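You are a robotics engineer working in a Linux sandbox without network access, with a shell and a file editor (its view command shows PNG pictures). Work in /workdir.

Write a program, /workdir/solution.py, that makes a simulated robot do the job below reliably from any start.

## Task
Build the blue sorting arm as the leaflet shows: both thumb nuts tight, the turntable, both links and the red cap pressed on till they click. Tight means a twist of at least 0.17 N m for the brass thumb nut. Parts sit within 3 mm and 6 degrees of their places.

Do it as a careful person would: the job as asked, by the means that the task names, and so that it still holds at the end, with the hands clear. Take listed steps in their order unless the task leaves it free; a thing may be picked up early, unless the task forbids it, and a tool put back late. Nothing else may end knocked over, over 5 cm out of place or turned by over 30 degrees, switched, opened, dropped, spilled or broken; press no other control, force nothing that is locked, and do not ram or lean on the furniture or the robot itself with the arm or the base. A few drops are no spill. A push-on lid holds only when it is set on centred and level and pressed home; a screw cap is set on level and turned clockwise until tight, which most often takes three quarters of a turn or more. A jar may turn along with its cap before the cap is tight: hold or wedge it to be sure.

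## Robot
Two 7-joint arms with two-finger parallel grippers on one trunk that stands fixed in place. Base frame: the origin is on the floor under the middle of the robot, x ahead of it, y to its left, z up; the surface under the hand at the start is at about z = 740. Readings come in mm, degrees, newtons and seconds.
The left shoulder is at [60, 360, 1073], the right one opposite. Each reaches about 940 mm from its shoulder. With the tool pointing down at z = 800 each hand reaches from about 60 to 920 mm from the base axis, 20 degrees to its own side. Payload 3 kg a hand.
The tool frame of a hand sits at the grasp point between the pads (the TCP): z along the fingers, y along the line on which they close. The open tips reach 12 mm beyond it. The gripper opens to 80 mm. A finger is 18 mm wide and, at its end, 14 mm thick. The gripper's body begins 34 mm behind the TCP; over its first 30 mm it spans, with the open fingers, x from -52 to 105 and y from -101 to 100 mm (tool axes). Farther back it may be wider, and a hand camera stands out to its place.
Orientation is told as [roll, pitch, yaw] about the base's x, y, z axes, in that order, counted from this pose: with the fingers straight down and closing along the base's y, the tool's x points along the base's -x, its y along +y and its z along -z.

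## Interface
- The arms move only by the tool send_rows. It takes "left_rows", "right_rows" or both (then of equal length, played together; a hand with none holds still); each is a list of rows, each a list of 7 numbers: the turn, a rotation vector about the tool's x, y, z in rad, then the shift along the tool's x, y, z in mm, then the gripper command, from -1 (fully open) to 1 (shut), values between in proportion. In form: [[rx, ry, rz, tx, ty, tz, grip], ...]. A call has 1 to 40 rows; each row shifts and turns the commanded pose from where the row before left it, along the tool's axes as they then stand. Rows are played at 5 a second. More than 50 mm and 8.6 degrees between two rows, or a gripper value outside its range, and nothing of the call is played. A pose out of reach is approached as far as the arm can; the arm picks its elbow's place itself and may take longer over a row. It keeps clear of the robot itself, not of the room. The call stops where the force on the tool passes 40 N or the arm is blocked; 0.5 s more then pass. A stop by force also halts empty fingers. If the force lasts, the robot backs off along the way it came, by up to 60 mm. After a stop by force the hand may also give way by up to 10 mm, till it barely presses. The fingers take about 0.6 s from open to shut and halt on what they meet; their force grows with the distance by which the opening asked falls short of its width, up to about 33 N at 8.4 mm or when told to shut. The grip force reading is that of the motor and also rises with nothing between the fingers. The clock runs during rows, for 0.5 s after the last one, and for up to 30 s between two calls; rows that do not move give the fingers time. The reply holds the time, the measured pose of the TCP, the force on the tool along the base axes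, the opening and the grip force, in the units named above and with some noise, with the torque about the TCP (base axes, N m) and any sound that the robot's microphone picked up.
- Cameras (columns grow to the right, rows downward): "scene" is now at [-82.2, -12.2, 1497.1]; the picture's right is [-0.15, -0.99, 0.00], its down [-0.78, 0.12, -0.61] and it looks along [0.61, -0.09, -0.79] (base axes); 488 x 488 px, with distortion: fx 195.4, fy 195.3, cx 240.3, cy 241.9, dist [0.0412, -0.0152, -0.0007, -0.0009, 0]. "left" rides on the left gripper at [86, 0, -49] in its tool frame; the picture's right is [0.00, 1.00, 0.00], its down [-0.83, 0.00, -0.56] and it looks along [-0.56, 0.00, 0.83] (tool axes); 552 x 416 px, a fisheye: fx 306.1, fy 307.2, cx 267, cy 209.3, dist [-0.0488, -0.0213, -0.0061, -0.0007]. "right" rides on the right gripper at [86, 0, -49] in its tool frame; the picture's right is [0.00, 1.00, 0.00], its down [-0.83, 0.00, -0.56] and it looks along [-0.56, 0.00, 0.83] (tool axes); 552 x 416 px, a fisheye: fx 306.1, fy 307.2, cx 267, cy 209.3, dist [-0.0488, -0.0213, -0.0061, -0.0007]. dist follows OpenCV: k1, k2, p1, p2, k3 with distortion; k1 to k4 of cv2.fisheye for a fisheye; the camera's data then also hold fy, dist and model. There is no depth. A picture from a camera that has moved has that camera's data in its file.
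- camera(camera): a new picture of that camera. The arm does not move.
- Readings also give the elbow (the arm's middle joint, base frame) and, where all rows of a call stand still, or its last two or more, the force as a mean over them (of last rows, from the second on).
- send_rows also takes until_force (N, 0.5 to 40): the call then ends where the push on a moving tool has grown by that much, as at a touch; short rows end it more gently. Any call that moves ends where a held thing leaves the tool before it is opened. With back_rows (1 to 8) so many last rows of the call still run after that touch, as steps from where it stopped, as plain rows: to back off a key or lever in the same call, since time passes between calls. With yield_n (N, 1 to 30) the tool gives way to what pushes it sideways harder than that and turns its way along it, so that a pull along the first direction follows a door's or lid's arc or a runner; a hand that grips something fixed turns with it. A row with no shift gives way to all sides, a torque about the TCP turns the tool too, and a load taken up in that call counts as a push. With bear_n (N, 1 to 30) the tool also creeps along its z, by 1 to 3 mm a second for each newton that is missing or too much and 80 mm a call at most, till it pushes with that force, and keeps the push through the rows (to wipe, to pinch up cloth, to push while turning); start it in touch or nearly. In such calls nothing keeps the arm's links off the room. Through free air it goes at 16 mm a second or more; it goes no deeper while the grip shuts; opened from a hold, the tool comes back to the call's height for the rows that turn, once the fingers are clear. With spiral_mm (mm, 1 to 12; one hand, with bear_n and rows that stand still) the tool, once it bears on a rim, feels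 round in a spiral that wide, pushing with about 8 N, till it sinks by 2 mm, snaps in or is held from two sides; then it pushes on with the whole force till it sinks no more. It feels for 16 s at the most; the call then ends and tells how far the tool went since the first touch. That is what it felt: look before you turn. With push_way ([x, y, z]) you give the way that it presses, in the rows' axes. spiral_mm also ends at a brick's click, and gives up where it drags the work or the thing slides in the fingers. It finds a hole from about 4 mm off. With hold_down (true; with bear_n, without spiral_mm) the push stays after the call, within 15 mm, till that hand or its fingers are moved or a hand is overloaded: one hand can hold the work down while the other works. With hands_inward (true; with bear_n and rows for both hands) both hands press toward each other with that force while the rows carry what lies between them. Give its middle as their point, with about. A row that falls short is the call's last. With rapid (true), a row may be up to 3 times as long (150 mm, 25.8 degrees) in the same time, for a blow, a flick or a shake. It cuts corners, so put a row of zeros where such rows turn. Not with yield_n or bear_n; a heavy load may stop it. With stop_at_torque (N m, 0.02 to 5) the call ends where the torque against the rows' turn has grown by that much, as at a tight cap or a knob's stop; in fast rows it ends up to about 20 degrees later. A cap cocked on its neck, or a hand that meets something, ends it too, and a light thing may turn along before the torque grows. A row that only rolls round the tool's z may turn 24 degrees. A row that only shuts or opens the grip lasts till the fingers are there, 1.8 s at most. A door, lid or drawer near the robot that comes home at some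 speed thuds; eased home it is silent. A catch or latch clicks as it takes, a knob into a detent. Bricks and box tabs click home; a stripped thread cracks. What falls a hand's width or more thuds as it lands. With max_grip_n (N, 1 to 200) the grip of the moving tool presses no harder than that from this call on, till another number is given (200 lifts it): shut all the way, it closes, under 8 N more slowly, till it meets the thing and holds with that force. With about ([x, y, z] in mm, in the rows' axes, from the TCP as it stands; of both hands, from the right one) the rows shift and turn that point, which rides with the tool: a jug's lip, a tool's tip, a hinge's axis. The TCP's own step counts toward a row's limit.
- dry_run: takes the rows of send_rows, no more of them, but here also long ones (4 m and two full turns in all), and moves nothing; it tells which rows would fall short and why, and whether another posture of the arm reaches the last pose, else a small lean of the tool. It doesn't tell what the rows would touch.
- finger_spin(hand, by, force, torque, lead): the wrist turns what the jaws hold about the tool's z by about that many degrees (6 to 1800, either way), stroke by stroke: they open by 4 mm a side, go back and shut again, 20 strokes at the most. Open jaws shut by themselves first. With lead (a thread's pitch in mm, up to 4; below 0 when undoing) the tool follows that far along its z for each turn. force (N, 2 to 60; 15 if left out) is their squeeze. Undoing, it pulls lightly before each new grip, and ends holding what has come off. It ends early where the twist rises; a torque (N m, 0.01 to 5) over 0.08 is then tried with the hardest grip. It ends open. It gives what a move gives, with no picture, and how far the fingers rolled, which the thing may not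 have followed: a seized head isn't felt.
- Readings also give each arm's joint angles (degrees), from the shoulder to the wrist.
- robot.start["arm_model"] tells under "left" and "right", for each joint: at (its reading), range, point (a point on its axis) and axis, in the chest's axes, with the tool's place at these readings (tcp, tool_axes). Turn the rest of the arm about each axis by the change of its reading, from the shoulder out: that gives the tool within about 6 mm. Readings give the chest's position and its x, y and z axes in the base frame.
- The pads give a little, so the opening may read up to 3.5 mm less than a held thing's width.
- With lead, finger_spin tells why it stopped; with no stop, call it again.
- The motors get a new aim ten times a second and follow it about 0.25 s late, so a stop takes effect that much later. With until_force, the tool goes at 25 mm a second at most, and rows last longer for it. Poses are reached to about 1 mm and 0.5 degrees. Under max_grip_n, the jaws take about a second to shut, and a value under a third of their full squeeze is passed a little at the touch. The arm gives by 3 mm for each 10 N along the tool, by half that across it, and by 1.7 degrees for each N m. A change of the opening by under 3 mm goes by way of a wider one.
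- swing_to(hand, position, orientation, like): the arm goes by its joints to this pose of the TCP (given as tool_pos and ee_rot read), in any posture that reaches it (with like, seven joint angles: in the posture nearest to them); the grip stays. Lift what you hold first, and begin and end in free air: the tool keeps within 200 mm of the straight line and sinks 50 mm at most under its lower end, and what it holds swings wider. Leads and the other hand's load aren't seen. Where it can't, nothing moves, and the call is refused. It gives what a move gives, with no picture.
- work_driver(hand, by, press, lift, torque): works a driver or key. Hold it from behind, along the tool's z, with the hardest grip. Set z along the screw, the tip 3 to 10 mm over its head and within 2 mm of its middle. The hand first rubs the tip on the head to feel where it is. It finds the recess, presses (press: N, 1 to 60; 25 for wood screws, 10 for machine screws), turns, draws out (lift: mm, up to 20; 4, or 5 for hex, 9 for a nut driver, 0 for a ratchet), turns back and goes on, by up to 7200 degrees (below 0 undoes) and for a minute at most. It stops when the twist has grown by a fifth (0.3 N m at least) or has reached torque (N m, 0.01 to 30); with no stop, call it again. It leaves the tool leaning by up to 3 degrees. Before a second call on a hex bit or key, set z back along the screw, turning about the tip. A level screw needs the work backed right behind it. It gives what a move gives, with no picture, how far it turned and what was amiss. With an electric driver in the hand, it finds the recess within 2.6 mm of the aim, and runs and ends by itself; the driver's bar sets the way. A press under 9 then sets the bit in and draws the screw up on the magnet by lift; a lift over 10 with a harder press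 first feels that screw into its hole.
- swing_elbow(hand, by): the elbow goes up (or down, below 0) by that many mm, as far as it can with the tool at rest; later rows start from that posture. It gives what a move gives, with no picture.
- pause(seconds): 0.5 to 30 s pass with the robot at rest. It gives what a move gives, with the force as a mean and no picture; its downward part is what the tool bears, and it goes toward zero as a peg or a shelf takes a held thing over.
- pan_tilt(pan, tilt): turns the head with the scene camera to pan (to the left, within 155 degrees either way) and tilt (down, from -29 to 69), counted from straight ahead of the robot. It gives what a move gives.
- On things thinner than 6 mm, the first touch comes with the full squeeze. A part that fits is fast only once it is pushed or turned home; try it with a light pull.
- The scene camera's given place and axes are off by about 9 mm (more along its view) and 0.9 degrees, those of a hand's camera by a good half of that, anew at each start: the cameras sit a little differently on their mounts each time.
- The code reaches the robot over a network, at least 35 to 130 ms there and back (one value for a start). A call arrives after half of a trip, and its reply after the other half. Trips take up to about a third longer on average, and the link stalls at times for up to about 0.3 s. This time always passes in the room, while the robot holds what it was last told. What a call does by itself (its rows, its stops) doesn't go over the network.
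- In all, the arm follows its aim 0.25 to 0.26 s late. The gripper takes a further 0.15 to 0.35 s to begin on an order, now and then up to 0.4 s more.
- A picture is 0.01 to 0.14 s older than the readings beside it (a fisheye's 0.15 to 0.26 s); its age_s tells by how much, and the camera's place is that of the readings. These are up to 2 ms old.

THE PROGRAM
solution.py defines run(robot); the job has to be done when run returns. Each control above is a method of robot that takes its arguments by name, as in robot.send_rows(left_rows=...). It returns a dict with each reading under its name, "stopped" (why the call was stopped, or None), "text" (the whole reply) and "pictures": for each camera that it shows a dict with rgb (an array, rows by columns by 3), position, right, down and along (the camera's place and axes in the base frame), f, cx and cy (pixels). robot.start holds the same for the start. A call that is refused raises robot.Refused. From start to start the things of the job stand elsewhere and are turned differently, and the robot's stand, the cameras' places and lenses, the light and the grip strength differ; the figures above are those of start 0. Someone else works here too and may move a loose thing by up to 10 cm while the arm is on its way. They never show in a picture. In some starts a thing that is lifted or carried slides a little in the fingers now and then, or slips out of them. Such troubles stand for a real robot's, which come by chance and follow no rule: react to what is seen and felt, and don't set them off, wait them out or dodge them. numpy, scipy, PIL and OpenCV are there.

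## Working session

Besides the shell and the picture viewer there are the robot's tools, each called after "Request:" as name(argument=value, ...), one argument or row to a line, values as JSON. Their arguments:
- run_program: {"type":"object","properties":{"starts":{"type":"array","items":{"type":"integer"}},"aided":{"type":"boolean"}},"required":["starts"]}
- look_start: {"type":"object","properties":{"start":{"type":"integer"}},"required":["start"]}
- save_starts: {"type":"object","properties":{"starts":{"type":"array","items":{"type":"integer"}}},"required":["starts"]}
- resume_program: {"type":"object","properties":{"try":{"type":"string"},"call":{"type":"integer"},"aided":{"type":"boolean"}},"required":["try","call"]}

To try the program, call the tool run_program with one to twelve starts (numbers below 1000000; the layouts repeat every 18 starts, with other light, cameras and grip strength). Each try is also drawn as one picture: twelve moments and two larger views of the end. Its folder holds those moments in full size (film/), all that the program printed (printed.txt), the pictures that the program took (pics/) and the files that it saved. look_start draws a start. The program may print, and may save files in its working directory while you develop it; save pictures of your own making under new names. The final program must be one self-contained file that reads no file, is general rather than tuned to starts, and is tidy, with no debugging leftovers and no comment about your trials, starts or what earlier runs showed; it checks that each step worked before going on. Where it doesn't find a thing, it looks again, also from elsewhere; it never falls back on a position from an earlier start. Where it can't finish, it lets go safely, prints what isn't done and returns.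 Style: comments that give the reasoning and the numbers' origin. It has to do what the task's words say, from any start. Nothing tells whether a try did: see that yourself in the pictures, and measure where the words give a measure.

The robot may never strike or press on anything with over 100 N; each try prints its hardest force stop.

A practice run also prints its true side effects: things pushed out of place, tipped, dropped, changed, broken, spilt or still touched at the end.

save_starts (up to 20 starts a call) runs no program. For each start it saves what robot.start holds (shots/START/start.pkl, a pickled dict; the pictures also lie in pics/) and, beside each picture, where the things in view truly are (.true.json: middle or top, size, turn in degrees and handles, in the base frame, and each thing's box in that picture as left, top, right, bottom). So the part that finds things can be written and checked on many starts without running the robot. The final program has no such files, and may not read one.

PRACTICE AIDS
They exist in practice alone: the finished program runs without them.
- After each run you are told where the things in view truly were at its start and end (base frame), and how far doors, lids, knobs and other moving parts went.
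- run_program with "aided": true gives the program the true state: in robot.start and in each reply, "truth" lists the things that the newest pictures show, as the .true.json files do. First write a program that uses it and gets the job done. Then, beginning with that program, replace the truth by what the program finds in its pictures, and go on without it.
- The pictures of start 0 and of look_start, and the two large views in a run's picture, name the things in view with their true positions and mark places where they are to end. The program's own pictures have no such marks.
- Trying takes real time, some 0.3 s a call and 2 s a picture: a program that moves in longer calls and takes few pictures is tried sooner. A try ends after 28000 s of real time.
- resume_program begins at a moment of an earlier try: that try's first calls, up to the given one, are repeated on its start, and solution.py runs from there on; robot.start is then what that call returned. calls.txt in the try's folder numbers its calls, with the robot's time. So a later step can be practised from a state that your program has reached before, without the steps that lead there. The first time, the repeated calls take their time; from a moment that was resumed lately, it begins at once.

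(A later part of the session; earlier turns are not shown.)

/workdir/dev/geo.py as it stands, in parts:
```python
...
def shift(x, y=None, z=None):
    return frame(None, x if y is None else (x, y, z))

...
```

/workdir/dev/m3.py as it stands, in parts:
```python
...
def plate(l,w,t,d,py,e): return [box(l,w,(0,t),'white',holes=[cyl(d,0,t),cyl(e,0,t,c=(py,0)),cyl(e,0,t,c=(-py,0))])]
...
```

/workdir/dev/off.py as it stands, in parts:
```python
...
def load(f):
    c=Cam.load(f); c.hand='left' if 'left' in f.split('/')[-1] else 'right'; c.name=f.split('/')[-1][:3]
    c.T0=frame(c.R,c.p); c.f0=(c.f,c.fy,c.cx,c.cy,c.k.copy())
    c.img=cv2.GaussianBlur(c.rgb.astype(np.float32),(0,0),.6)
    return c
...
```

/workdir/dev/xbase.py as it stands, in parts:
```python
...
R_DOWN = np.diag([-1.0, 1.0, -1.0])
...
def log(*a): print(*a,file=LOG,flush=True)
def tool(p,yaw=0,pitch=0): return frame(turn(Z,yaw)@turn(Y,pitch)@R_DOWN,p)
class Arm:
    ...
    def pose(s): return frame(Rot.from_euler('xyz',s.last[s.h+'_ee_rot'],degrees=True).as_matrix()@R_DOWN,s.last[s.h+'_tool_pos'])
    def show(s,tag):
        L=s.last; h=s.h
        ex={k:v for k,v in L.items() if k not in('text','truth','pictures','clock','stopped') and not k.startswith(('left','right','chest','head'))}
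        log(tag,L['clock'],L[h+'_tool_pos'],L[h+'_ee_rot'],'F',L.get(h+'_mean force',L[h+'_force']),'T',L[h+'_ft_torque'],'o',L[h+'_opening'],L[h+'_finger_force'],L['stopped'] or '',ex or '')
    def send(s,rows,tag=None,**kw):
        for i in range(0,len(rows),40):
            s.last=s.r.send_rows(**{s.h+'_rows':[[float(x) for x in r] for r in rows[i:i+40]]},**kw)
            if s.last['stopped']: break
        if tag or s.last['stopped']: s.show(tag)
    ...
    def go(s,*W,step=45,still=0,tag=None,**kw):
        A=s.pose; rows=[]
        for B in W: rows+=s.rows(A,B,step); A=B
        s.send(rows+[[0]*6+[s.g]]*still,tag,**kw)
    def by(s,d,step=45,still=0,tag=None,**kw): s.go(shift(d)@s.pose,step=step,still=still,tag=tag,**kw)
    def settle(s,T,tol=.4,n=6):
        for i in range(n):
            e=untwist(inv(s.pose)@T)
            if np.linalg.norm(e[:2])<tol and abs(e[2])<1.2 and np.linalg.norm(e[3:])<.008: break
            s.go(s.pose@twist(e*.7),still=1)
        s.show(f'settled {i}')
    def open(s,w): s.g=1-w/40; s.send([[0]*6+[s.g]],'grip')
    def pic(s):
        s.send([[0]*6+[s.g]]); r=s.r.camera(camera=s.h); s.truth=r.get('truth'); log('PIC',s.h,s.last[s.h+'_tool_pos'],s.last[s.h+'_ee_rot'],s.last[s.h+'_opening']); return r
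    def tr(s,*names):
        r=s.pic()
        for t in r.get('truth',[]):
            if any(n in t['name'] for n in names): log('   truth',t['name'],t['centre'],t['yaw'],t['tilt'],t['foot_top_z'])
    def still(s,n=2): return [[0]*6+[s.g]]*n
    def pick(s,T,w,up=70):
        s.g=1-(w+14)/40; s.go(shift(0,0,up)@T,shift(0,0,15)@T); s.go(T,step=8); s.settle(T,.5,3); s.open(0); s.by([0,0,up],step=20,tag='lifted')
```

```bash
cd /workdir && head -32 runs/008_start1/log.txt | cut -c1-130; python3 - <<'E'
import pickle
st=pickle.load(open('shots/1/start.pkl','rb'))
import pprint
pprint.pprint(st['arm_model'],width=200,compact=True)
print([k for k in st])
E
```

```text
arr 4.7 [597.7, -102.6, 899.7] [-0.2, 0.1, 0.0] F [0.1, -0.5, 0.4] T [0.05, 0.0, -0.01] o 79.8 0.1  
tiny 5.6 [598.9, -102.6, 899.5] [0.0, 0.0, 0.0] F [-0.05, -0.04, 0.04] T [0.03, 0.01, 0.04] o 79.8 0.1  
tiny 6.6 [598.9, -102.6, 899.6] [0.0, 0.0, 0.0] F [0.11, 0.07, -0.05] T [0.01, -0.04, 0.0] o 79.8 0.1  
tiny 7.6 [598.9, -102.6, 899.6] [0.0, 0.0, 0.0] F [-0.17, -0.23, 0.15] T [0.02, 0.01, 0.02] o 79.8 0.0  
tiny 8.5 [598.9, -102.6, 899.6] [0.0, 0.0, 0.0] F [-0.1, 0.43, 0.0] T [0.0, -0.01, 0.02] o 79.8 0.0  
tiny 9.5 [598.9, -102.6, 899.6] [0.0, 0.0, 0.0] F [-0.16, -0.22, -0.02] T [0.01, 0.0, 0.0] o 79.8 0.0  
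tiny 10.5 [598.9, -102.6, 899.6] [0.0, 0.0, 0.0] F [0.26, -0.02, -0.01] T [0.0, -0.01, -0.05] o 79.8 0.2  
tiny 11.5 [598.9, -102.6, 899.6] [0.0, 0.0, 0.0] F [-0.11, -0.1, 0.04] T [0.01, 0.0, 0.04] o 79.8 0.1  
tiny 12.4 [598.9, -102.6, 899.6] [0.0, 0.0, 0.0] F [-0.06, -0.19, 0.05] T [-0.04, 0.02, 0.0] o 79.8 0.0  
tiny 13.4 [598.9, -102.6, 899.6] [0.0, 0.0, 0.0] F [0.06, 0.04, -0.01] T [0.0, -0.02, -0.02] o 79.8 0.1  
tiny 14.4 [598.9, -102.6, 899.6] [0.0, 0.0, 0.0] F [-0.09, -0.15, -0.3] T [0.0, 0.01, 0.03] o 79.8 0.1  
down2 15.3 [599.1, -101.7, 898.7] [0.0, 0.0, 0.0] F [0.9, 0.6, 0.3] T [-0.02, 0.0, 0.02] o 79.8 0.0  
down2 16.3 [599.3, -100.6, 896.1] [0.0, 0.0, 0.0] F [-0.2, -0.2, 0.9] T [-0.02, 0.0, -0.02] o 79.8 0.0  
down2 17.3 [598.3, -100.5, 893.8] [0.0, 0.0, 0.0] F [-0.4, 0.3, 0.0] T [-0.01, 0.02, -0.01] o 79.8 0.1  
down2 18.2 [599.4, -100.5, 891.7] [0.0, 0.0, 0.0] F [1.5, -0.8, 0.3] T [-0.02, -0.02, 0.02] o 79.8 0.1  
down2 19.2 [598.9, -99.5, 889.0] [0.0, 0.0, 0.1] F [-0.1, 0.2, 0.8] T [0.0, 0.01, 0.02] o 79.8 0.0  
down2 20.2 [598.8, -99.6, 886.8] [0.0, 0.0, 0.0] F [0.2, 0.0, -0.6] T [-0.01, -0.01, 0.01] o 79.8 0.1  
down2 21.1 [598.9, -99.6, 885.0] [0.0, 0.0, 0.0] F [-0.5, 0.0, 0.2] T [0.01, 0.01, 0.01] o 79.8 0.0  
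down2 22.1 [598.7, -99.6, 883.5] [0.0, 0.0, 0.0] F [0.0, 0.0, -0.2] T [0.0, 0.01, 0.0] o 79.8 0.1  
down2 23.1 [598.7, -100.7, 881.6] [0.0, 0.0, 0.0] F [-0.9, 0.1, 0.5] T [0.01, 0.03, -0.01] o 79.8 0.0  
down2 24.0 [598.8, -100.1, 880.3] [0.0, 0.0, 0.0] F [0.4, 0.5, -0.8] T [0.01, 0.02, 0.03] o 79.8 0.0  
down2 25.0 [598.8, -99.7, 877.5] [0.0, 0.0, 0.0] F [-0.1, 0.0, 0.2] T [-0.02, -0.01, 0.0] o 79.8 0.1  
down2 26.0 [599.1, -99.8, 875.9] [0.0, 0.0, 0.0] F [0.1, -0.4, 0.4] T [0.01, 0.0, -0.03] o 79.8 0.1  
settled 2 30.8 [435.6, -95.7, 779.3] [-0.2, 0.0, -5.0] F [0.3, 0.1, -1.1] T [-0.06, 0.01, 0.01] o 33.7 0.0  
grip 32.0 [435.6, -95.7, 779.3] [-0.2, 0.0, -5.0] F [0.18, -0.05, 0.17] T [0.01, -0.02, -0.03] o 19.8 44.3  
lifted 33.5 [437.5, -97.0, 870.8] [-0.2, 0.0, -5.0] F [0.7, -0.7, -0.5] T [0.0, 0.05, 0.0] o 19.8 43.9  
PIC right [437.4, -96.9, 870.8] [-0.2, 0.0, -5.0] 19.8
   truth large servo [438.0, -97.0, 864.0] -95.0 0 [840.0, 888.0]
settled 5 41.2 [630.1, -94.9, 805.4] [0.2, 0.0, 0.1] F [-0.2, 0.0, -1.0] T [-0.01, 0.02, 0.0] o 19.8 44.2  
PIC right [630.1, -95.0, 805.4] [0.2, 0.0, 0.1] 19.8
   truth large servo [630.0, -95.0, 799.0] -90.0 0 [775.0, 823.0]
down 43.4 [631.4, -94.0, 801.4] [0.2, 0.0, 0.1] F [-0.2, 0.3, 0.8] T [-0.02, 0.0, 0.02] o 19.8 44.9 stopped in row 4 (right hand):
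{'left': {'at': [19.23, 10.6, 4.98, 115.54, -1.13, 53.91, 24.82],
          'axis': [[0.0, 0.0, -1.0], [0.3293, 0.9442, 0.0], [-0.1736, 0.0606, -0.983], [0.4087, 0.9125, -0.016], [-0.7336, 0.3389, 0.589], [0.4194, 0.9078, 0.0], [0.0, 0.0, 1.0]],
          'point': [[60.0, 360.0, 0.0], [60.0, 360.0, 0.0], [114.9, 340.9, 310.6], [188.8, 307.5, 295.5], [515.3, 158.5, 136.0], [515.3, 158.5, 136.0], [595.2, 121.5, 29.0]],
          'range': [[-164.0, 164.0], [-99.0, 99.0], [-164.0, 164.0], [6.0, 174.0], [-164.0, 164.0], [-33.0, 179.0], [-209.0, 119.0]],
          'slides': [False, False, False, False, False, False, False],
          'tcp': [595.2, 121.5, -71.0],
          'tool_axes': [[-1.0, -0.0004, 0.0], [-0.0004, 1.0, 0.0], [0.0, 0.0, -1.0]]},
 'right': {'at': [-5.86, -16.49, 0.66, 144.46, 0.23, 52.04, -5.38],
           'axis': [[0.0, 0.0, 1.0], [0.102, 0.9948, 0.0], [-0.2824, 0.029, 0.9589], [0.091, 0.9959, -0.0033], [0.7849, -0.0737, -0.6152], [0.0935, 0.9956, -0.0001], [-0.0001, -0.0001, -1.0]],
           'point': [[60.0, -360.0, 0.0], [60.0, -360.0, 0.0], [-29.2, -350.8, 303.0], [49.6, -358.0, 326.4], [401.5, -390.7, 155.2], [401.5, -390.7, 155.2], [489.1, -398.9, 48.2]],
           'range': [[-164.0, 164.0], [-99.0, 99.0], [-164.0, 164.0], [6.0, 174.0], [-164.0, 164.0], [-33.0, 179.0], [-209.0, 119.0]],
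           'slides': [False, False, False, False, False, False, False],
           'tcp': [489.1, -398.9, -51.8],
           'tool_axes': [[-1.0, -0.0003, 0.0001], [-0.0003, 1.0, -0.0001], [-0.0001, -0.0001, -1.0]]}}
['stopped', 'text', 'clock', 'left_tool_pos', 'left_ee_rot', 'left_force', 'left_ft_torque', 'left_opening', 'left_finger_force', 'left_joint angles', 'left_elbow', 'right_tool_pos', 'right_ee_rot', 'right_force', 'right_ft_torque', 'right_opening', 'right_finger_force', 'right_joint angles', 'right_elbow', 'chest position', 'chest axes', 'head pan, tilt', 'pictures', 'arm_model']
```

```bash
cd /workdir && cat > dev/t2.py <<'E'
def run(robot):
    L,R=Arm(robot,'left'),Arm(robot,'right')
    L.go(tool([450,300,1000]))
    R.go(tool([600,-100,900]),still=3,tag='arr')
    def series(name,rows,n,alt=False,**kw):
        out=[]; c=np.zeros(3)
        p0=R.pose[:3,3].copy()
        for i in range(n):
            rr=[[(-x if (alt and i%2 and j<6) else x) for j,x in enumerate(r)] for r in rows]
            R.send(rr+R.still(3),**kw)
            c+=R_DOWN@np.sum(np.array(rr)[:,3:6],0)
            out.append(np.r_[R.pose[:3,3]-p0-c,R.last['right_ee_rot']])
        log(name)
        for k,o in zip('xyzrpw',np.array(out).T): log('  ',k,' '.join(f'{v:5.1f}' for v in o))
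    series('ab z30',[[0,0,0,0,0,-15,-1]]*2,12,True)
    series('ab y30',[[0,0,0,0,15,0,-1]]*2,12,True)
    series('y .1',[[0,0,0,0,.1,0,-1]],20)
    series('y -.1',[[0,0,0,0,-.1,0,-1]],20)
    series('x .1',[[0,0,0,.1,0,0,-1]],20)
    series('y .3',[[0,0,0,0,.3,0,-1]],14)
    series('x -.3',[[0,0,0,-.3,0,0,-1]],14)
    series('z .3',[[0,0,0,0,0,.3,-1]],14)
    series('z 5 slow',[[0,0,0,0,0,.5,-1]]*10,8)
    series('z -5 fast',[[0,0,0,0,0,-5,-1]],8)
    series('still',[[0,0,0,0,0,0,-1]]*10,6)
    # does the base slide?
    B=np.array([620,-95,749.])
    R.g=1-30/40
    R.go(tool(B+[0,-56,120],0)); R.go(tool(B+[0,-56,35],0),step=20); R.settle(tool(B+[0,-56,35],0)); R.open(0)
    R.send(R.still(3),'held')
    for i in range(8): R.send([[0,0,0,0,1,0,1]]+R.still(3),'push')
    for i in range(8): R.send([[0,0,0,0,-1,0,1]]+R.still(3),'back')
    R.open(30); R.by([0,0,80])
E
cat dev/geo.py dev/xbase.py dev/t2.py > solution.py
```

```text
(no output)
```

Request:
run_program(
  starts=[1],
)

```text
start 1: the program ran to its end; ended at 270 s after 174 calls; force stops 0; side effects: none; picture: runs/009_start1/film.png
truly, at the start (base frame, mm): large servo middle [436.0, -96.0, 773.0], turned -95.0 degrees; white clamp plate middle [465.0, 140.0, 759.0], turned -90.0 degrees; blue side plate middle [680.0, 205.0, 778.0], turned -90.0 degrees; small servo middle [600.0, 198.0, 763.0], turned -180.0 degrees; blue side plate middle [680.0, 150.0, 778.0], turned -90.0 degrees; small servo middle [600.0, 117.0, 763.0], turned 0.0 degrees; blue bridge middle [431.0, -347.0, 757.0], turned -101.0 degrees; round electromagnet middle [399.0, -251.0, 772.0], turned 156.0 degrees; wooden magnet head middle [535.0, -386.0, 764.0], turned 70.0 degrees; blue forearm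 middle [651.0, -330.0, 786.0], turned -90.0 degrees; brass thumb nut middle [583.0, 30.0, 756.0], turned 5.0 degrees; brass thumb nut middle [469.0, 16.0, 756.0], turned 94.0 degrees; blue turntable middle [470.0, -240.0, 759.0], turned -90.0 degrees; blue forked link middle [695.0, 90.0, 791.0], turned -180.0 degrees; blue forked link middle [695.0, 40.0, 791.0], turned 0.0 degrees; red end cap middle [542.0, 21.0, 756.0], turned -162.0 degrees
truly, at the end (base frame, mm): large servo middle [436.0, -96.0, 773.0], turned -95.0 degrees; white clamp plate middle [465.0, 140.0, 759.0], turned -90.0 degrees; blue side plate middle [680.0, 206.0, 778.0], turned -90.0 degrees; small servo middle [600.0, 198.0, 763.0], turned -180.0 degrees; blue side plate middle [680.0, 151.0, 778.0], turned -90.0 degrees; small servo middle [600.0, 118.0, 763.0], turned 0.0 degrees; blue bridge middle [431.0, -347.0, 757.0], turned -101.0 degrees; round electromagnet middle [399.0, -251.0, 772.0], turned 156.0 degrees; wooden magnet head middle [535.0, -385.0, 764.0], turned 70.0 degrees; blue forearm middle [651.0, -329.0, 786.0], turned -90.0 degrees; brass thumb nut middle [583.0, 31.0, 756.0], turned 5.0 degrees; brass thumb nut middle [469.0, 16.0, 756.0], turned 94.0 degrees; blue turntable middle [470.0, -240.0, 759.0], turned -90.0 degrees; blue forked link middle [695.0, 91.0, 791.0], turned -180.0 degrees; blue forked link middle [695.0, 41.0, 791.0], turned 0.0 degrees; red end cap middle [542.0, 22.0, 756.0], turned -162.0 degrees
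```

```bash
cd /workdir && cat runs/009*/log.txt | cut -c1-150
```

```text
arr 5.3 [599.0, -102.7, 899.5] [0.0, 0.0, 0.0] F [0.49, 0.47, -0.22] T [-0.02, 0.0, -0.01] o 79.8 0.1  
ab z30
   x   1.1   1.2   0.0   1.5   0.8   1.0   1.0   0.4   2.4   0.9   1.2   0.3
   y   1.1   1.7   2.2   2.1   2.3   3.4   3.0   4.0   2.5   3.7   3.7   4.4
   z   1.6   2.4   1.2   0.7   0.3  -0.2  -0.7   0.9   0.8   0.5   1.8   1.6
   r   0.0   0.0   0.0   0.0   0.0   0.0   0.0   0.0   0.0   0.0   0.0   0.0
   p   0.0   0.0   0.0   0.0   0.0   0.0   0.0   0.0   0.0   0.0   0.0   0.0
   w   0.0   0.0   0.0   0.0   0.0   0.0   0.0   0.0   0.0   0.0   0.0   0.0
ab y30
   x   0.1   0.6   0.3   0.6  -0.4  -0.9   0.0   0.1  -0.1   0.4   0.6   1.1
   y  -0.4  -1.0  -0.9   0.4  -1.1   0.4  -1.2   1.0   1.3   0.0   0.0  -0.8
   z  -2.9  -2.6  -2.1  -2.6  -0.1  -0.1  -1.6  -1.5  -1.9  -0.9  -0.8  -1.5
   r   0.0   0.0   0.0   0.0   0.0   0.0   0.0   0.0   0.0   0.0   0.0   0.0
   p   0.0   0.0   0.0   0.0   0.0   0.0   0.0   0.0   0.0   0.0   0.0   0.0
   w   0.0   0.0   0.0   0.0   0.0   0.0   0.0   0.0   0.0   0.0   0.0   0.0
y .1
   x   0.0   0.0   0.0  -0.6  -0.6  -1.5  -1.5  -1.5  -1.5  -1.5  -1.5  -1.3  -0.7  -0.7  -0.7  -0.7  -0.7  -0.7  -0.5  -0.5
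   y  -0.1  -0.2  -0.3  -0.1  -0.3  -0.3  -0.4  -0.5  -0.7  -0.7  -0.8  -0.0  -0.1  -0.2  -0.3  -0.4  -0.5  -0.6  -0.8  -0.9
   z  -0.1  -0.1  -0.1   0.2   0.2   0.1   0.1   0.1   0.1   0.1   0.1   0.1   0.0   0.1   0.1   0.1   0.1   0.1  -1.1  -1.1
   r   0.0   0.0   0.0   0.0   0.0   0.0   0.0   0.0   0.0   0.0   0.0   0.0   0.0   0.0   0.0   0.0   0.0   0.0   0.0   0.0
   p   0.0   0.0   0.0   0.0   0.0   0.0   0.0   0.0   0.0   0.0   0.0   0.0   0.0   0.0   0.0   0.0   0.0   0.0   0.0   0.0
   w   0.0   0.0   0.0   0.0   0.0   0.0   0.0   0.0   0.0   0.0   0.0   0.0   0.0   0.0   0.0   0.0   0.0   0.0   0.0   0.0
y -.1
   x   0.0  -0.9  -0.9  -0.9  -0.9  -0.9   0.0   0.0  -0.7  -0.7  -0.7  -0.7  -0.6  -0.6   0.4  -0.5  -0.5  -0.5  -0.5  -0.5
   y  -0.1   0.3   0.3   0.4   0.6   0.7  -0.4  -0.3  -0.2  -0.1   1.0   1.1   1.2   1.3   0.3  -0.3  -0.3  -0.2  -0.1   0.0
   z   1.2   1.1   1.1   1.1   1.1   1.1   2.1   2.1   1.5   1.5   1.2   1.2   0.3   0.4   0.5   1.3   1.2   1.2   1.2   1.2
   r   0.0   0.0   0.0   0.0   0.0   0.0   0.0   0.0   0.0   0.0   0.0   0.0   0.0   0.0   0.0   0.0   0.0   0.0   0.0   0.0
   p   0.0   0.0   0.0   0.0   0.0   0.0   0.0   0.0   0.0   0.0   0.0   0.0   0.0   0.0   0.0   0.0   0.0   0.0   0.0   0.0
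   w   0.0   0.0   0.0   0.0   0.0   0.0   0.0   0.0   0.0   0.0   0.0   0.0   0.0   0.0   0.0   0.0   0.0   0.0   0.0   0.0
x .1
   x  -1.0  -0.9  -0.8  -0.7   0.3   0.4  -0.6  -0.2  -0.1  -0.0   0.2   0.1   0.2   0.3   0.4   0.1  -0.4  -0.3  -0.5  -0.4
   y   0.2   0.2   0.2   0.2  -0.7  -0.7  -0.8   0.1   0.1   0.1   0.1   0.1   0.1   0.1   0.1  -0.7   0.4   0.4   0.4   0.4
   z  -1.1  -1.2  -1.2  -1.2  -0.8  -0.8  -1.1   0.1   0.1   0.1   1.0  -0.1  -0.1  -0.1  -0.1   0.0  -0.9  -0.9  -0.1  -0.1
   r   0.0   0.0   0.0   0.0   0.0   0.0   0.0   0.0   0.0   0.0   0.0   0.0   0.0   0.0   0.0   0.0   0.0   0.0   0.0   0.0
   p   0.0   0.0   0.0   0.0   0.0   0.0   0.0   0.0   0.0   0.0   0.0   0.0   0.0   0.0   0.0   0.0   0.0   0.0   0.0   0.0
   w   0.0   0.0   0.0   0.0   0.0   0.0   0.0   0.0   0.0   0.0   0.0   0.0   0.0   0.0   0.0   0.0   0.0   0.0   0.0   0.0
y .3
   x   0.3   0.4   0.6   0.6   0.6   1.5   1.5   0.2   0.2   0.6   0.6   0.6   0.7   0.7
   y  -0.3   0.1   1.0   0.6   0.3  -0.2  -0.5  -0.7  -1.0  -0.3  -0.7  -0.9  -0.3  -0.6
   z  -0.9   0.1   0.1   0.1   0.1   0.2   0.2  -0.2  -0.2   0.0   0.1   0.1   0.1   0.2
   r   0.0   0.0   0.0   0.0   0.0   0.0   0.0   0.0   0.0   0.0   0.0   0.0   0.0   0.0
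   p   0.0   0.0   0.0   0.0   0.0   0.0   0.0   0.0   0.0   0.0   0.0   0.0   0.0   0.0
   w   0.0   0.0   0.0   0.0   0.0   0.0   0.0   0.0   0.0   0.0   0.0   0.0   0.0   0.0
x -.3
   x  -0.3  -0.3   0.4  -0.1  -0.4  -0.0  -0.2  -0.5  -0.8   0.1  -0.2  -0.6  -0.9  -1.1
   y   0.0   1.3   0.8   0.4   0.4   0.6   0.6   0.6   0.6   0.1   1.1   1.2   1.2   0.1
   z   0.0  -0.3  -0.3  -0.7  -0.8  -0.9  -0.8  -0.8  -0.9   0.2   0.0  -0.8  -0.7  -0.8
   r   0.0   0.0   0.0   0.0   0.0   0.0   0.0   0.0   0.0   0.0   0.0   0.0   0.0   0.0
   p   0.0   0.0   0.0   0.0   0.0   0.0   0.0   0.0   0.0   0.0   0.0   0.0   0.0   0.0
   w   0.0   0.0   0.0   0.0   0.0   0.0   0.0   0.0   0.0   0.0   0.0   0.0   0.0   0.0
z .3
   x   0.9   0.9   0.9   0.7   0.7   0.7   0.7   0.8   0.8   0.9   0.9   0.0  -0.1   0.8
   y   0.1   0.1   0.1  -0.1  -0.1  -0.1  -0.1  -0.3  -0.3  -0.1  -0.1   0.1   0.1   0.1
   z   0.3   0.6   0.9   0.3   0.6   0.9   1.2   0.4   0.7   0.2   0.5   0.7   1.0   0.2
   r   0.0   0.0   0.0   0.0   0.0   0.0   0.0   0.0   0.0   0.0   0.0   0.0   0.0   0.0
   p   0.0   0.0   0.0   0.0   0.0   0.0   0.0   0.0   0.0   0.0   0.0   0.0   0.0   0.0
   w   0.0   0.0   0.0   0.0   0.0   0.0   0.0   0.0   0.0   0.0   0.0   0.0   0.0   0.0
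z 5 slow
   x   0.3   0.5   0.2  -0.7  -0.4  -0.3   0.0  -0.1
   y  -0.3   0.6  -0.6  -0.5   0.6  -0.5   0.3   0.6
   z   0.8   0.3   0.3   0.5   0.6   0.0   0.8  -0.2
   r   0.0   0.0   0.0   0.0   0.0   0.0   0.0   0.0
   p   0.0   0.0   0.0   0.0   0.0   0.0   0.0   0.0
   w   0.0   0.0   0.0   0.0   0.0   0.0   0.0   0.0
z -5 fast
   x  -0.3  -0.2  -0.1   0.1   0.0  -1.3  -1.1  -0.2
   y  -1.2  -1.2  -1.1   0.2  -0.7  -0.7  -0.6  -1.0
   z   0.5   0.7   0.0   0.0   0.0   0.5   0.2   0.1
   r   0.0   0.0   0.0   0.0   0.0   0.0   0.0   0.0
   p   0.0   0.0   0.0   0.0   0.0   0.0   0.0   0.0
   w   0.0   0.0   0.0   0.0   0.0   0.0   0.0   0.0
still
   x   0.0   0.0   0.0   0.0   0.0   0.0
   y   0.0   0.0   0.0   0.0   0.0   0.0
   z   0.0   0.0   0.0   0.0   0.0   0.0
   r   0.0   0.0   0.0   0.0   0.0   0.0
   p   0.0   0.0   0.0   0.0   0.0   0.0
   w   0.0   0.0   0.0   0.0   0.0   0.0
settled 2 243.4 [620.0, -150.7, 783.7] [0.0, -0.2, -0.3] F [0.1, -0.6, 0.3] T [0.01, -0.05, -0.02] o 29.8 0.1  
grip 244.6 [620.0, -151.0, 783.7] [0.0, -0.2, -0.3] F [-0.22, -0.14, 0.05] T [-0.08, -0.09, -0.09] o 13.8 44.3  
held 245.8 [620.0, -151.0, 783.7] [0.0, -0.2, -0.3] F [-0.28, 0.05, 0.4] T [0.0, 0.19, -0.07] o 13.8 44.0  
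push 247.1 [620.0, -151.0, 783.7] [0.0, -0.3, -0.3] F [2.2, -2.14, 0.39] T [-0.26, 0.24, 0.03] o 13.8 44.0  
push 248.5 [620.0, -151.0, 783.7] [0.0, -0.3, -0.3] F [2.16, -2.35, 0.13] T [-0.33, -0.12, -0.1] o 13.8 44.4  
push 249.8 [620.0, -151.0, 783.7] [0.0, -0.3, -0.4] F [2.4, -6.2, 2.04] T [-0.18, 0.1, -0.1] o 13.8 44.1  
push 251.2 [620.0, -150.9, 783.7] [0.0, -0.3, -0.5] F [1.57, -8.36, 2.39] T [0.03, -0.26, 0.0] o 13.8 43.9  
push 252.6 [620.0, -150.9, 783.6] [0.0, -0.3, -0.5] F [1.2, -10.83, 3.04] T [0.02, -0.13, -0.14] o 13.8 43.9  
push 253.9 [620.0, -150.8, 783.6] [0.0, -0.2, -0.5] F [0.76, -10.58, 2.84] T [0.12, 0.06, 0.08] o 13.8 43.6  
push 255.3 [620.0, -150.8, 783.6] [0.0, -0.2, -0.6] F [-2.99, -13.36, 4.35] T [0.22, 0.14, 0.13] o 13.8 44.0  
push 256.7 [620.4, -149.5, 783.6] [0.0, -0.3, -0.6] F [-0.61, -14.85, 4.45] T [0.44, -0.24, -0.01] o 13.8 43.7  
back 258.1 [620.5, -149.4, 783.6] [0.0, -0.2, -0.6] F [-0.29, -13.27, 4.01] T [0.21, 0.34, 0.12] o 13.8 43.7  
back 259.4 [620.5, -149.3, 783.6] [0.0, -0.2, -0.5] F [-0.93, -9.14, 3.39] T [0.05, -0.2, 0.05] o 13.8 44.0  
back 260.8 [620.5, -149.3, 783.5] [0.0, -0.2, -0.5] F [-1.29, -9.08, 3.27] T [-0.14, 0.14, -0.04] o 13.8 44.1  
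back 262.1 [620.5, -149.3, 783.5] [0.0, -0.3, -0.5] F [-0.19, -6.64, 3.04] T [0.36, -0.1, 0.09] o 13.8 44.4  
back 263.5 [620.5, -149.2, 783.5] [0.0, -0.3, -0.4] F [0.31, -4.89, 2.69] T [0.32, -0.17, 0.06] o 13.8 44.0  
back 264.9 [620.5, -149.2, 783.5] [0.0, -0.3, -0.4] F [3.3, -3.18, 3.15] T [0.29, -0.2, -0.11] o 13.8 43.9  
back 266.3 [620.5, -149.2, 783.5] [0.0, -0.4, -0.3] F [5.16, 1.39, 2.4] T [-0.29, 0.13, -0.21] o 13.8 43.4  
back 267.6 [620.5, -149.3, 783.4] [0.0, -0.4, -0.3] F [2.89, 2.79, 2.67] T [0.06, 0.05, -0.06] o 13.8 44.0  
grip 269.2 [620.4, -149.2, 783.4] [0.0, -0.3, -0.3] F [0.31, 0.04, 0.15] T [-0.04, 0.04, -0.03] o 29.8 0.0  
```

```bash
cd /workdir
cat > dev/t3.py <<'E'
def run(robot):
    L,R=Arm(robot,'left'),Arm(robot,'right')
    L.last=R.last=robot.pause(seconds=.5); L.g=1-36/40
    B=np.array([618.2,-93.3,749.])
    p=L.pose[:3,3].copy()
    L.go(shift(B+[0,56,62])@shift(-p)@L.pose,step=15); L.show('at nut')
    for i in range(2):
        L.last=robot.finger_spin(hand='left',by=360,torque=.25,lead=1.0); L.show('spin'); L.g=1-L.last['left_opening']/40
        log(L.last['text'][-400:])
        L.tr('nut')
        if L.last['stopped']: break
    L.by([0,0,100]); L.go(tool([450,300,1000],0))
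    R.last=L.last
    R.go(tool([470,-240,900],-90))
    R.pick(tool([470-1,-240+1,749+12.8],-90),56,100)
    R.tr('turnt')
    T=tool(B+[0,0,50+12.8],-90)
    R.go(shift(0,0,60)@T,shift(0,0,12)@T); R.settle(shift(0,0,12)@T)
    R.tr('turnt','large')
    for i in range(22):
        R.send([[0,0,0,0,0,1,R.g]]+R.still(3),'press')
        if abs(R.last['right_mean force'][2])>30: break
    R.tr('turnt')
    R.open(70); R.by([0,0,60]); R.tr('turnt','large')
E
cat dev/geo.py dev/xbase.py dev/t3.py > solution.py
```

```text
(no output)
```

Request:
resume_program(
  try="008_start1",
  call=106,
  aided=true,
)

```text
start 1: the program ran to its end; ended at 409 s after 56 calls; force stops 1, the hardest at 41 N; side effects: none; picture: runs/010_start1/film.png
truly, at the start (base frame, mm): large servo middle [436.0, -96.0, 773.0], turned -95.0 degrees; white clamp plate middle [465.0, 140.0, 759.0], turned -90.0 degrees; blue side plate middle [680.0, 205.0, 778.0], turned -90.0 degrees; small servo middle [600.0, 198.0, 763.0], turned -180.0 degrees; blue side plate middle [680.0, 150.0, 778.0], turned -90.0 degrees; small servo middle [600.0, 117.0, 763.0], turned 0.0 degrees; blue bridge middle [431.0, -347.0, 757.0], turned -101.0 degrees; round electromagnet middle [399.0, -251.0, 772.0], turned 156.0 degrees; wooden magnet head middle [535.0, -386.0, 764.0], turned 70.0 degrees; blue forearm middle [651.0, -330.0, 786.0], turned -90.0 degrees; brass thumb nut middle [583.0, 30.0, 756.0], turned 5.0 degrees; brass thumb nut middle [469.0, 16.0, 756.0], turned 94.0 degrees; blue turntable middle [470.0, -240.0, 759.0], turned -90.0 degrees; blue forked link middle [695.0, 90.0, 791.0], turned -180.0 degrees; blue forked link middle [695.0, 40.0, 791.0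], turned 0.0 degrees; red end cap middle [542.0, 21.0, 756.0], turned -162.0 degrees
truly, at the end (base frame, mm): large servo middle [629.0, -92.0, 781.0], turned -90.0 degrees; white clamp plate middle [619.0, -93.0, 796.0], turned -89.0 degrees; blue side plate middle [680.0, 205.0, 778.0], turned -90.0 degrees; small servo middle [600.0, 198.0, 763.0], turned -180.0 degrees; blue side plate middle [680.0, 150.0, 778.0], turned -90.0 degrees; small servo middle [600.0, 118.0, 763.0], turned 0.0 degrees; blue bridge middle [431.0, -347.0, 757.0], turned -101.0 degrees; round electromagnet middle [399.0, -251.0, 772.0], turned 156.0 degrees; wooden magnet head middle [535.0, -386.0, 764.0], turned 70.0 degrees; blue forearm middle [651.0, -329.0, 786.0], turned -90.0 degrees; brass thumb nut middle [618.0, -37.0, 805.0], turned -14.0 degrees; brass thumb nut middle [469.0, 16.0, 756.0], turned 94.0 degrees; blue turntable middle [447.0, -240.0, 759.0], turned -89.0 degrees; blue forked link middle [695.0, 90.0, 791.0], turned -180.0 degrees; blue forked link middle [695.0, 40.0, 791.0], turned 0.0 degrees; red end cap middle [542.0, 21.0, 756.0], turned -162.0 degrees
```

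```bash
cd /workdir; cat runs/010*/log.txt | cut -c1-300
```

```text
at nut 278.2 [618.9, -37.0, 811.1] [-1.2, -0.5, 177.2] F [0.0, 2.2, 3.0] T [-0.09, -0.01, -0.01] o 35.9 0.0  
spin 305.4 [617.6, -36.7, 812.0] [0.0, 1.5, -83.9] F [-0.1, 0.33, 0.04] T [-0.01, 0.01, -0.01] o 36.5 0.1 the twist at the wrist rose to the torque asked for {'fingers rolled': 142.0, 'strokes': 3}
right_ft_torque: [0.01, 0.0, -0.02]
right_opening: 35.5
right_finger_force: 0.2
right_joint angles: [-4.1, -15.8, 5.9, 156.1, 2.2, 39.6, -0.2]
right_elbow: [53.9, -351.9, 1397.5]
chest position: [0.1, 0.1, 1072.9]
chest axes: [[1.0, 0.0, 0.0], [0.0, 1.0, 0.0], [0.0, 0.0, 1.0]]
head pan, tilt: [-7.4, 54.5]
fingers rolled: 142.0
strokes: 3
stopped: the twist at the wrist rose to the torque asked for
PIC left [617.6, -36.8, 812.1] [0.0, 1.5, -83.9] 36.5
   truth brass thumb nut [618.0, -37.0, 805.0] -12.0 0 [798.0, 812.0]
   truth brass thumb nut [469.0, 16.0, 756.0] 94.0 0 [749.0, 763.0]
spin 347.2 [617.1, -37.6, 813.2] [-0.4, 1.0, -126.3] F [0.06, 0.09, 0.09] T [0.02, -0.02, -0.03] o 36.8 0.1 the twist at the wrist rose to the torque asked for {'fingers rolled': 284.0, 'strokes': 5}
ht_ft_torque: [-0.01, -0.05, -0.05]
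right_opening: 35.5
right_finger_force: 0.2
right_joint angles: [-4.1, -15.8, 5.8, 156.1, 2.2, 39.6, -0.2]
right_elbow: [53.9, -351.9, 1397.5]
chest position: [0.1, 0.1, 1072.9]
chest axes: [[1.0, 0.0, 0.0], [0.0, 1.0, 0.0], [0.0, 0.0, 1.0]]
head pan, tilt: [-7.4, 54.5]
fingers rolled: 284.0
strokes: 5
stopped: the twist at the wrist rose to the torque asked for
PIC left [617.1, -37.6, 813.2] [-0.4, 1.0, -126.3] 36.8
   truth brass thumb nut [618.0, -37.0, 805.0] -14.0 0 [798.0, 812.0]
   truth brass thumb nut [469.0, 16.0, 756.0] 94.0 0 [749.0, 763.0]
settled 2 361.9 [469.1, -238.3, 767.0] [-1.2, -0.1, -90.0] F [-0.6, -0.7, 37.1] T [-0.38, 2.53, 0.02] o 70.0 0.1  
grip 363.4 [469.3, -238.6, 767.3] [-1.6, -0.3, -90.0] F [-0.22, -0.49, 37.72] T [0.06, 0.04, -0.01] o 0.1 0.1 stopped in row 1 (right hand): the force on the tool passed its limit at 41 N (the readings are from after the stop); the commanded pose is now the measured one {'stops so far': '1, the hard
lifted 365.1 [467.8, -239.5, 865.9] [-0.9, -0.2, -90.1] F [-1.1, 0.5, 0.3] T [0.02, 0.04, 0.02] o 0.1 0.0  {'stops so far': '1, the hardest at 41 N'}
PIC right [467.9, -239.4, 866.1] [-0.9, -0.2, -90.1] 0.1
   truth blue turntable [447.0, -240.0, 759.0] -89.0 0 [749.0, 769.0]
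settled 5 372.9 [618.3, -93.2, 824.0] [0.2, -0.1, -90.1] F [0.5, 0.2, 0.4] T [0.01, -0.02, -0.03] o 0.1 0.1  {'stops so far': '1, the hardest at 41 N'}
PIC right [618.3, -93.3, 823.9] [0.2, -0.1, -90.1] 0.1
   truth large servo [628.0, -92.0, 781.0] -90.0 0 [757.0, 804.0]
   truth blue turntable [447.0, -240.0, 759.0] -89.0 0 [749.0, 769.0]
press 375.2 [617.3, -93.3, 822.7] [0.2, -0.1, -90.1] F [-0.22, 0.13, 0.07] T [-0.03, 0.0, 0.04] o 0.1 0.1  {'stops so far': '1, the hardest at 41 N'}
press 376.5 [618.3, -92.9, 821.9] [0.2, -0.1, -90.1] F [0.19, -0.01, -0.09] T [-0.02, 0.0, -0.01] o 0.1 0.0  {'stops so far': '1, the hardest at 41 N'}
press 377.9 [618.2, -92.5, 820.4] [0.2, -0.1, -90.0] F [0.17, 0.19, -0.02] T [-0.03, 0.01, 0.02] o 0.1 0.0  {'stops so far': '1, the hardest at 41 N'}
press 379.2 [619.4, -92.8, 819.0] [0.2, -0.1, -90.0] F [0.06, -0.01, 0.03] T [0.0, -0.01, 0.01] o 0.1 0.0  {'stops so far': '1, the hardest at 41 N'}
press 380.6 [618.2, -92.6, 818.0] [0.2, -0.1, -90.0] F [-0.1, 0.07, -0.11] T [0.02, 0.01, 0.0] o 0.1 0.0  {'stops so far': '1, the hardest at 41 N'}
press 382.0 [618.2, -92.6, 818.0] [0.2, -0.1, -90.0] F [-0.01, 0.1, 0.19] T [-0.02, -0.03, 0.02] o 0.1 0.1  {'stops so far': '1, the hardest at 41 N'}
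press 383.4 [618.4, -92.6, 816.7] [0.2, -0.1, -90.0] F [-0.34, 0.21, 0.84] T [0.05, -0.05, -0.03] o 0.1 0.0  {'stops so far': '1, the hardest at 41 N'}
press 384.7 [618.5, -92.5, 816.6] [0.2, -0.1, -90.1] F [-1.1, 0.01, 4.18] T [0.01, -0.01, -0.02] o 0.1 0.1  {'stops so far': '1, the hardest at 41 N'}
press 386.1 [618.5, -92.4, 816.6] [0.2, -0.1, -90.1] F [-2.52, -0.83, 6.7] T [-0.01, 0.01, 0.03] o 0.1 0.2  {'stops so far': '1, the hardest at 41 N'}
press 387.4 [618.5, -92.5, 816.5] [0.3, 0.0, -90.0] F [-2.42, 0.06, 7.83] T [0.02, 0.06, 0.0] o 0.1 0.1  {'stops so far': '1, the hardest at 41 N'}
press 388.8 [618.5, -92.5, 816.5] [0.3, 0.0, -90.0] F [-2.26, 0.23, 7.98] T [0.01, 0.03, -0.02] o 0.1 0.2  {'stops so far': '1, the hardest at 41 N'}
press 390.2 [618.5, -92.4, 816.5] [0.4, -0.1, -90.1] F [-1.31, -1.77, 9.58] T [-0.04, 0.02, 0.0] o 0.1 0.1  {'stops so far': '1, the hardest at 41 N'}
press 391.5 [618.6, -92.3, 816.4] [0.3, -0.1, -90.1] F [-4.45, -2.6, 12.47] T [-0.02, 0.09, 0.0] o 0.1 0.0  {'stops so far': '1, the hardest at 41 N'}
press 392.9 [618.6, -92.2, 816.4] [0.3, -0.1, -90.1] F [-5.52, -2.98, 15.18] T [-0.05, 0.13, 0.0] o 0.1 0.1  {'stops so far': '1, the hardest at 41 N'}
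press 394.3 [618.7, -92.2, 816.4] [0.3, -0.1, -90.1] F [-6.59, -3.06, 16.95] T [-0.01, 0.06, 0.02] o 0.1 0.0  {'stops so far': '1, the hardest at 41 N'}
press 395.6 [618.7, -92.1, 816.3] [0.3, -0.1, -90.1] F [-7.52, -3.69, 18.87] T [-0.06, 0.09, -0.01] o 0.1 0.1  {'stops so far': '1, the hardest at 41 N'}
press 397.0 [618.6, -92.1, 816.3] [0.4, 0.0, -90.1] F [-5.87, -4.31, 20.67] T [-0.09, 0.07, 0.03] o 0.1 0.1  {'stops so far': '1, the hardest at 41 N'}
press 398.4 [618.8, -91.8, 816.3] [0.4, 0.0, -90.1] F [-8.73, -5.2, 23.72] T [-0.06, 0.1, 0.0] o 0.1 0.1  {'stops so far': '1, the hardest at 41 N'}
press 399.7 [618.8, -91.7, 816.2] [0.4, 0.0, -90.1] F [-10.75, -5.66, 27.75] T [-0.05, 0.14, -0.03] o 0.1 0.0  {'stops so far': '1, the hardest at 41 N'}
press 401.1 [618.9, -91.7, 816.2] [0.4, 0.0, -90.1] F [-10.26, -5.97, 27.35] T [-0.05, 0.1, -0.01] o 0.1 0.2  {'stops so far': '1, the hardest at 41 N'}
press 402.5 [618.9, -91.8, 816.2] [0.4, 0.0, -90.1] F [-10.64, -4.99, 29.14] T [-0.05, 0.14, 0.01] o 0.1 0.0  {'stops so far': '1, the hardest at 41 N'}
press 403.8 [618.9, -91.8, 816.2] [0.5, 0.0, -90.1] F [-10.38, -4.84, 29.11] T [-0.06, 0.14, -0.01] o 0.1 0.0  {'stops so far': '1, the hardest at 41 N'}
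PIC right [619.0, -91.8, 816.2] [0.5, 0.0, -90.1] 0.1
   truth blue turntable [447.0, -240.0, 759.0] -89.0 0 [749.0, 769.0]
grip 406.9 [619.7, -92.2, 816.5] [0.4, 0.0, -90.1] F [0.25, 0.1, 0.39] T [-0.01, 0.02, -0.04] o 69.8 0.2  {'stops so far': '1, the hardest at 41 N'}
PIC right [618.4, -92.5, 860.3] [0.4, 0.0, -90.1] 69.8
   truth large servo [629.0, -92.0, 781.0] -90.0 0 [757.0, 804.0]
   truth blue turntable [447.0, -240.0, 759.0] -89.0 0 [749.0, 769.0]
```

```bash
cd /workdir
python3 - <<'E'
s=open('dev/xbase.py').read()
s=s.replace("if k not in('text','truth','pictures','clock','stopped')","if k not in('text','truth','pictures','clock','stopped','stops so far')")
s+='''    def find(s,name,near):
        r=s.pic(); c=[t for t in r['truth'] if name in t['name']]
        t=min(c,key=lambda t:np.linalg.norm(np.array(t['centre'][:2])-near[:2])); log('   found',t['name'],t['centre'],t['yaw'],t['tilt'],t['foot_top_z']); return t
    def press(s,d,n,fmax=30,tag='press'):
        d=s.pose[:3,:3].T@np.array(d,float)
        for i in range(n):
            s.send([[0,0,0,*d,s.g]]+s.still(3),tag)
            if np.linalg.norm(s.last[s.h+'_mean force'])>fmax: break
'''
open('dev/xbase.py','w').write(s)
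E
cat > dev/t3.py <<'E'
def run(robot):
    L,R=Arm(robot,'left'),Arm(robot,'right')
    L.last=R.last=robot.pause(seconds=.5); L.g=1-36/40
    B=np.array([618.2,-93.3,749.])
    L.by([0,0,100]); L.go(tool([450,300,1000],0))
    R.last=L.last; R.g=-1
    R.go(tool([470,-240,850],-90))
    R.go(tool([470,-240,810],-90),still=5)
    t=R.find('turnt',[470,-240])
    R.pick(tool([*t['centre'][:2],749+12.8],t['yaw']),56,100)
    R.tr('turnt')
    T=tool(B+[0,0,50+12.8],-90)
    R.go(shift(0,0,60)@T,shift(0,0,12)@T); R.settle(shift(0,0,12)@T)
    R.tr('turnt','large')
    R.by([0,0,-10],step=2,until_force=3,tag='touch')
    R.send(R.still(),'spiral',bear_n=6,spiral_mm=3)
    R.tr('turnt')
    R.press([0,0,-1.5],16)
    R.tr('turnt')
    R.open(70); R.by([0,0,60]); R.tr('turnt','large')
    R.go(tool([450,-350,950]))
E
cat dev/geo.py dev/xbase.py dev/t3.py > solution.py
```

```text
(no output)
```

Request:
resume_program(
  try="008_start1",
  call=106,
  aided=true,
)

```text
start 1: the program ran to its end; ended at 343 s after 42 calls; force stops 1, the hardest at 44 N; side effects: none; picture: runs/011_start1/film.png
truly, at the start (base frame, mm): large servo middle [436.0, -96.0, 773.0], turned -95.0 degrees; white clamp plate middle [465.0, 140.0, 759.0], turned -90.0 degrees; blue side plate middle [680.0, 205.0, 778.0], turned -90.0 degrees; small servo middle [600.0, 198.0, 763.0], turned -180.0 degrees; blue side plate middle [680.0, 150.0, 778.0], turned -90.0 degrees; small servo middle [600.0, 117.0, 763.0], turned 0.0 degrees; blue bridge middle [431.0, -347.0, 757.0], turned -101.0 degrees; round electromagnet middle [399.0, -251.0, 772.0], turned 156.0 degrees; wooden magnet head middle [535.0, -386.0, 764.0], turned 70.0 degrees; blue forearm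 middle [651.0, -330.0, 786.0], turned -90.0 degrees; brass thumb nut middle [583.0, 30.0, 756.0], turned 5.0 degrees; brass thumb nut middle [469.0, 16.0, 756.0], turned 94.0 degrees; blue turntable middle [470.0, -240.0, 759.0], turned -90.0 degrees; blue forked link middle [695.0, 90.0, 791.0], turned -180.0 degrees; blue forked link middle [695.0, 40.0, 791.0], turned 0.0 degrees; red end cap middle [542.0, 21.0, 756.0], turned -162.0 degrees
truly, at the end (base frame, mm): large servo middle [628.0, -93.0, 781.0], turned -90.0 degrees; white clamp plate middle [619.0, -93.0, 796.0], turned -90.0 degrees; blue side plate middle [680.0, 205.0, 778.0], turned -90.0 degrees; small servo middle [600.0, 198.0, 763.0], turned -180.0 degrees; blue side plate middle [680.0, 150.0, 778.0], turned -90.0 degrees; small servo middle [600.0, 118.0, 763.0], turned 0.0 degrees; blue bridge middle [431.0, -347.0, 757.0], turned -101.0 degrees; round electromagnet middle [399.0, -251.0, 772.0], turned 155.0 degrees; wooden magnet head middle [535.0, -386.0, 764.0], turned 70.0 degrees; blue forearm middle [651.0, -330.0, 786.0], turned -90.0 degrees; brass thumb nut middle [618.0, -37.0, 805.0], turned 20.0 degrees; brass thumb nut middle [469.0, 16.0, 756.0], turned 94.0 degrees; blue turntable middle [448.0, -240.0, 759.0], turned -90.0 degrees; blue forked link middle [695.0, 90.0, 791.0], turned -180.0 degrees; blue forked link middle [695.0, 40.0, 791.0], turned 0.0 degrees; red end cap middle [542.0, 21.0, 756.0], turned -162.0 degrees
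```

```bash
cd /workdir; cat runs/011*/log.txt | cut -c1-300; tail -2 runs/011*/calls.txt
```

```text
PIC right [468.7, -240.9, 810.5] [0.3, -0.1, -89.9] 79.8
   found blue turntable [470.0, -240.0, 759.0] -90.0 0 [749.0, 769.0]
None 293.2 [470.9, -240.1, 766.3] [-2.1, -0.2, -90.0] F [0.8, 0.2, 1.1] T [0.0, 0.09, -0.03] o 69.8 0.2 stopped in row 2 (right hand): the force on the tool passed its limit at 44 N (the readings are from after the stop); the commanded pose is now the measured one {'stopped in row 2 (right hand)': '
settled 2 293.2 [470.9, -240.1, 766.3] [-2.1, -0.2, -90.0] F [0.8, 0.2, 1.1] T [0.0, 0.09, -0.03] o 69.8 0.2 stopped in row 2 (right hand): the force on the tool passed its limit at 44 N (the readings are from after the stop); the commanded pose is now the measured one {'stopped in row 2 (right hand
grip 294.6 [471.2, -239.8, 767.2] [-1.2, -0.2, -89.9] F [0.14, -0.15, 1.98] T [-0.02, 0.1, 0.01] o 0.0 33.4  
lifted 296.2 [470.7, -243.4, 867.4] [-1.1, -0.2, -89.9] F [0.5, -0.4, -0.3] T [0.01, 0.0, -0.03] o 0.0 33.6  
PIC right [470.9, -243.2, 867.3] [-1.0, -0.2, -89.9] 0.0
   truth blue turntable [448.0, -240.0, 759.0] -90.0 0 [749.0, 769.0]
settled 4 302.8 [618.0, -93.6, 823.0] [0.0, -0.1, -90.0] F [-0.6, -0.6, 0.2] T [0.01, 0.03, 0.03] o 0.0 33.9  
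PIC right [618.0, -93.6, 823.0] [0.0, -0.1, -90.0] 0.0
   truth large servo [628.0, -93.0, 781.0] -90.0 0 [757.0, 804.0]
   truth blue turntable [448.0, -240.0, 759.0] -90.0 0 [749.0, 769.0]
touch 305.4 [617.6, -94.4, 816.5] [0.0, -0.1, -90.1] F [-0.4, -0.2, 0.4] T [0.0, 0.03, -0.02] o 0.0 33.7 stopped in row 6 (right hand): the force on the tool changed by as much as was asked; the commanded pose now lies on the row's line, as far along as the tool got {'stopped in row 6 (right hand)':
spiral 322.6 [620.5, -92.8, 816.7] [-0.3, 0.1, -90.3] F [-1.04, -0.58, 6.0] T [-0.01, 0.01, 0.01] o 0.0 33.8  {'the right tool went since the first touch': [3.0, 1.5, 0.0]}
PIC right [620.5, -92.8, 816.7] [-0.3, 0.1, -90.3] 0.0
   truth blue turntable [448.0, -240.0, 759.0] -90.0 0 [749.0, 769.0]
press 324.8 [620.5, -92.8, 816.6] [-0.4, 0.1, -90.3] F [-4.54, 0.59, 7.25] T [-0.04, 0.07, 0.01] o 0.0 33.5  
press 326.2 [620.5, -92.8, 816.6] [-0.2, 0.2, -90.3] F [-2.71, 1.54, 10.08] T [-0.02, 0.08, -0.02] o 0.0 33.2  
press 327.5 [620.5, -92.8, 816.6] [-0.2, 0.2, -90.3] F [-3.84, 1.58, 12.49] T [-0.03, 0.08, -0.02] o 0.0 34.2  
press 328.9 [620.5, -92.8, 816.6] [-0.2, 0.2, -90.3] F [-5.21, 0.56, 16.67] T [0.01, 0.1, -0.03] o 0.0 33.5  
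press 330.2 [620.6, -92.8, 816.6] [-0.2, 0.2, -90.3] F [-6.89, -0.7, 20.51] T [0.0, 0.15, 0.0] o 0.0 33.7  
press 331.6 [620.6, -92.8, 816.6] [-0.2, 0.2, -90.3] F [-7.92, -0.78, 22.51] T [-0.01, 0.16, 0.0] o 0.0 33.4  
press 333.0 [620.6, -92.8, 816.6] [-0.2, 0.3, -90.3] F [-9.59, -1.73, 26.51] T [-0.04, 0.21, 0.02] o 0.0 33.6  
press 334.4 [620.7, -92.8, 816.6] [-0.2, 0.3, -90.3] F [-10.37, -2.14, 28.9] T [-0.02, 0.19, -0.02] o 0.0 34.0  
PIC right [620.7, -92.8, 816.6] [-0.2, 0.3, -90.3] 0.0
   truth blue turntable [448.0, -240.0, 759.0] -90.0 0 [749.0, 769.0]
grip 338.0 [622.2, -93.6, 816.9] [-0.4, 0.0, -90.4] F [-0.24, 0.11, 0.82] T [0.0, -0.02, -0.01] o 69.9 0.1  
PIC right [621.4, -93.9, 863.4] [-0.2, 0.2, -90.4] 69.9
   truth large servo [628.0, -93.0, 781.0] -90.0 0 [757.0, 804.0]
   truth blue turntable [448.0, -240.0, 759.0] -90.0 0 [749.0, 769.0]
147 340.0 s camera
148 343.0 s send_rows
```

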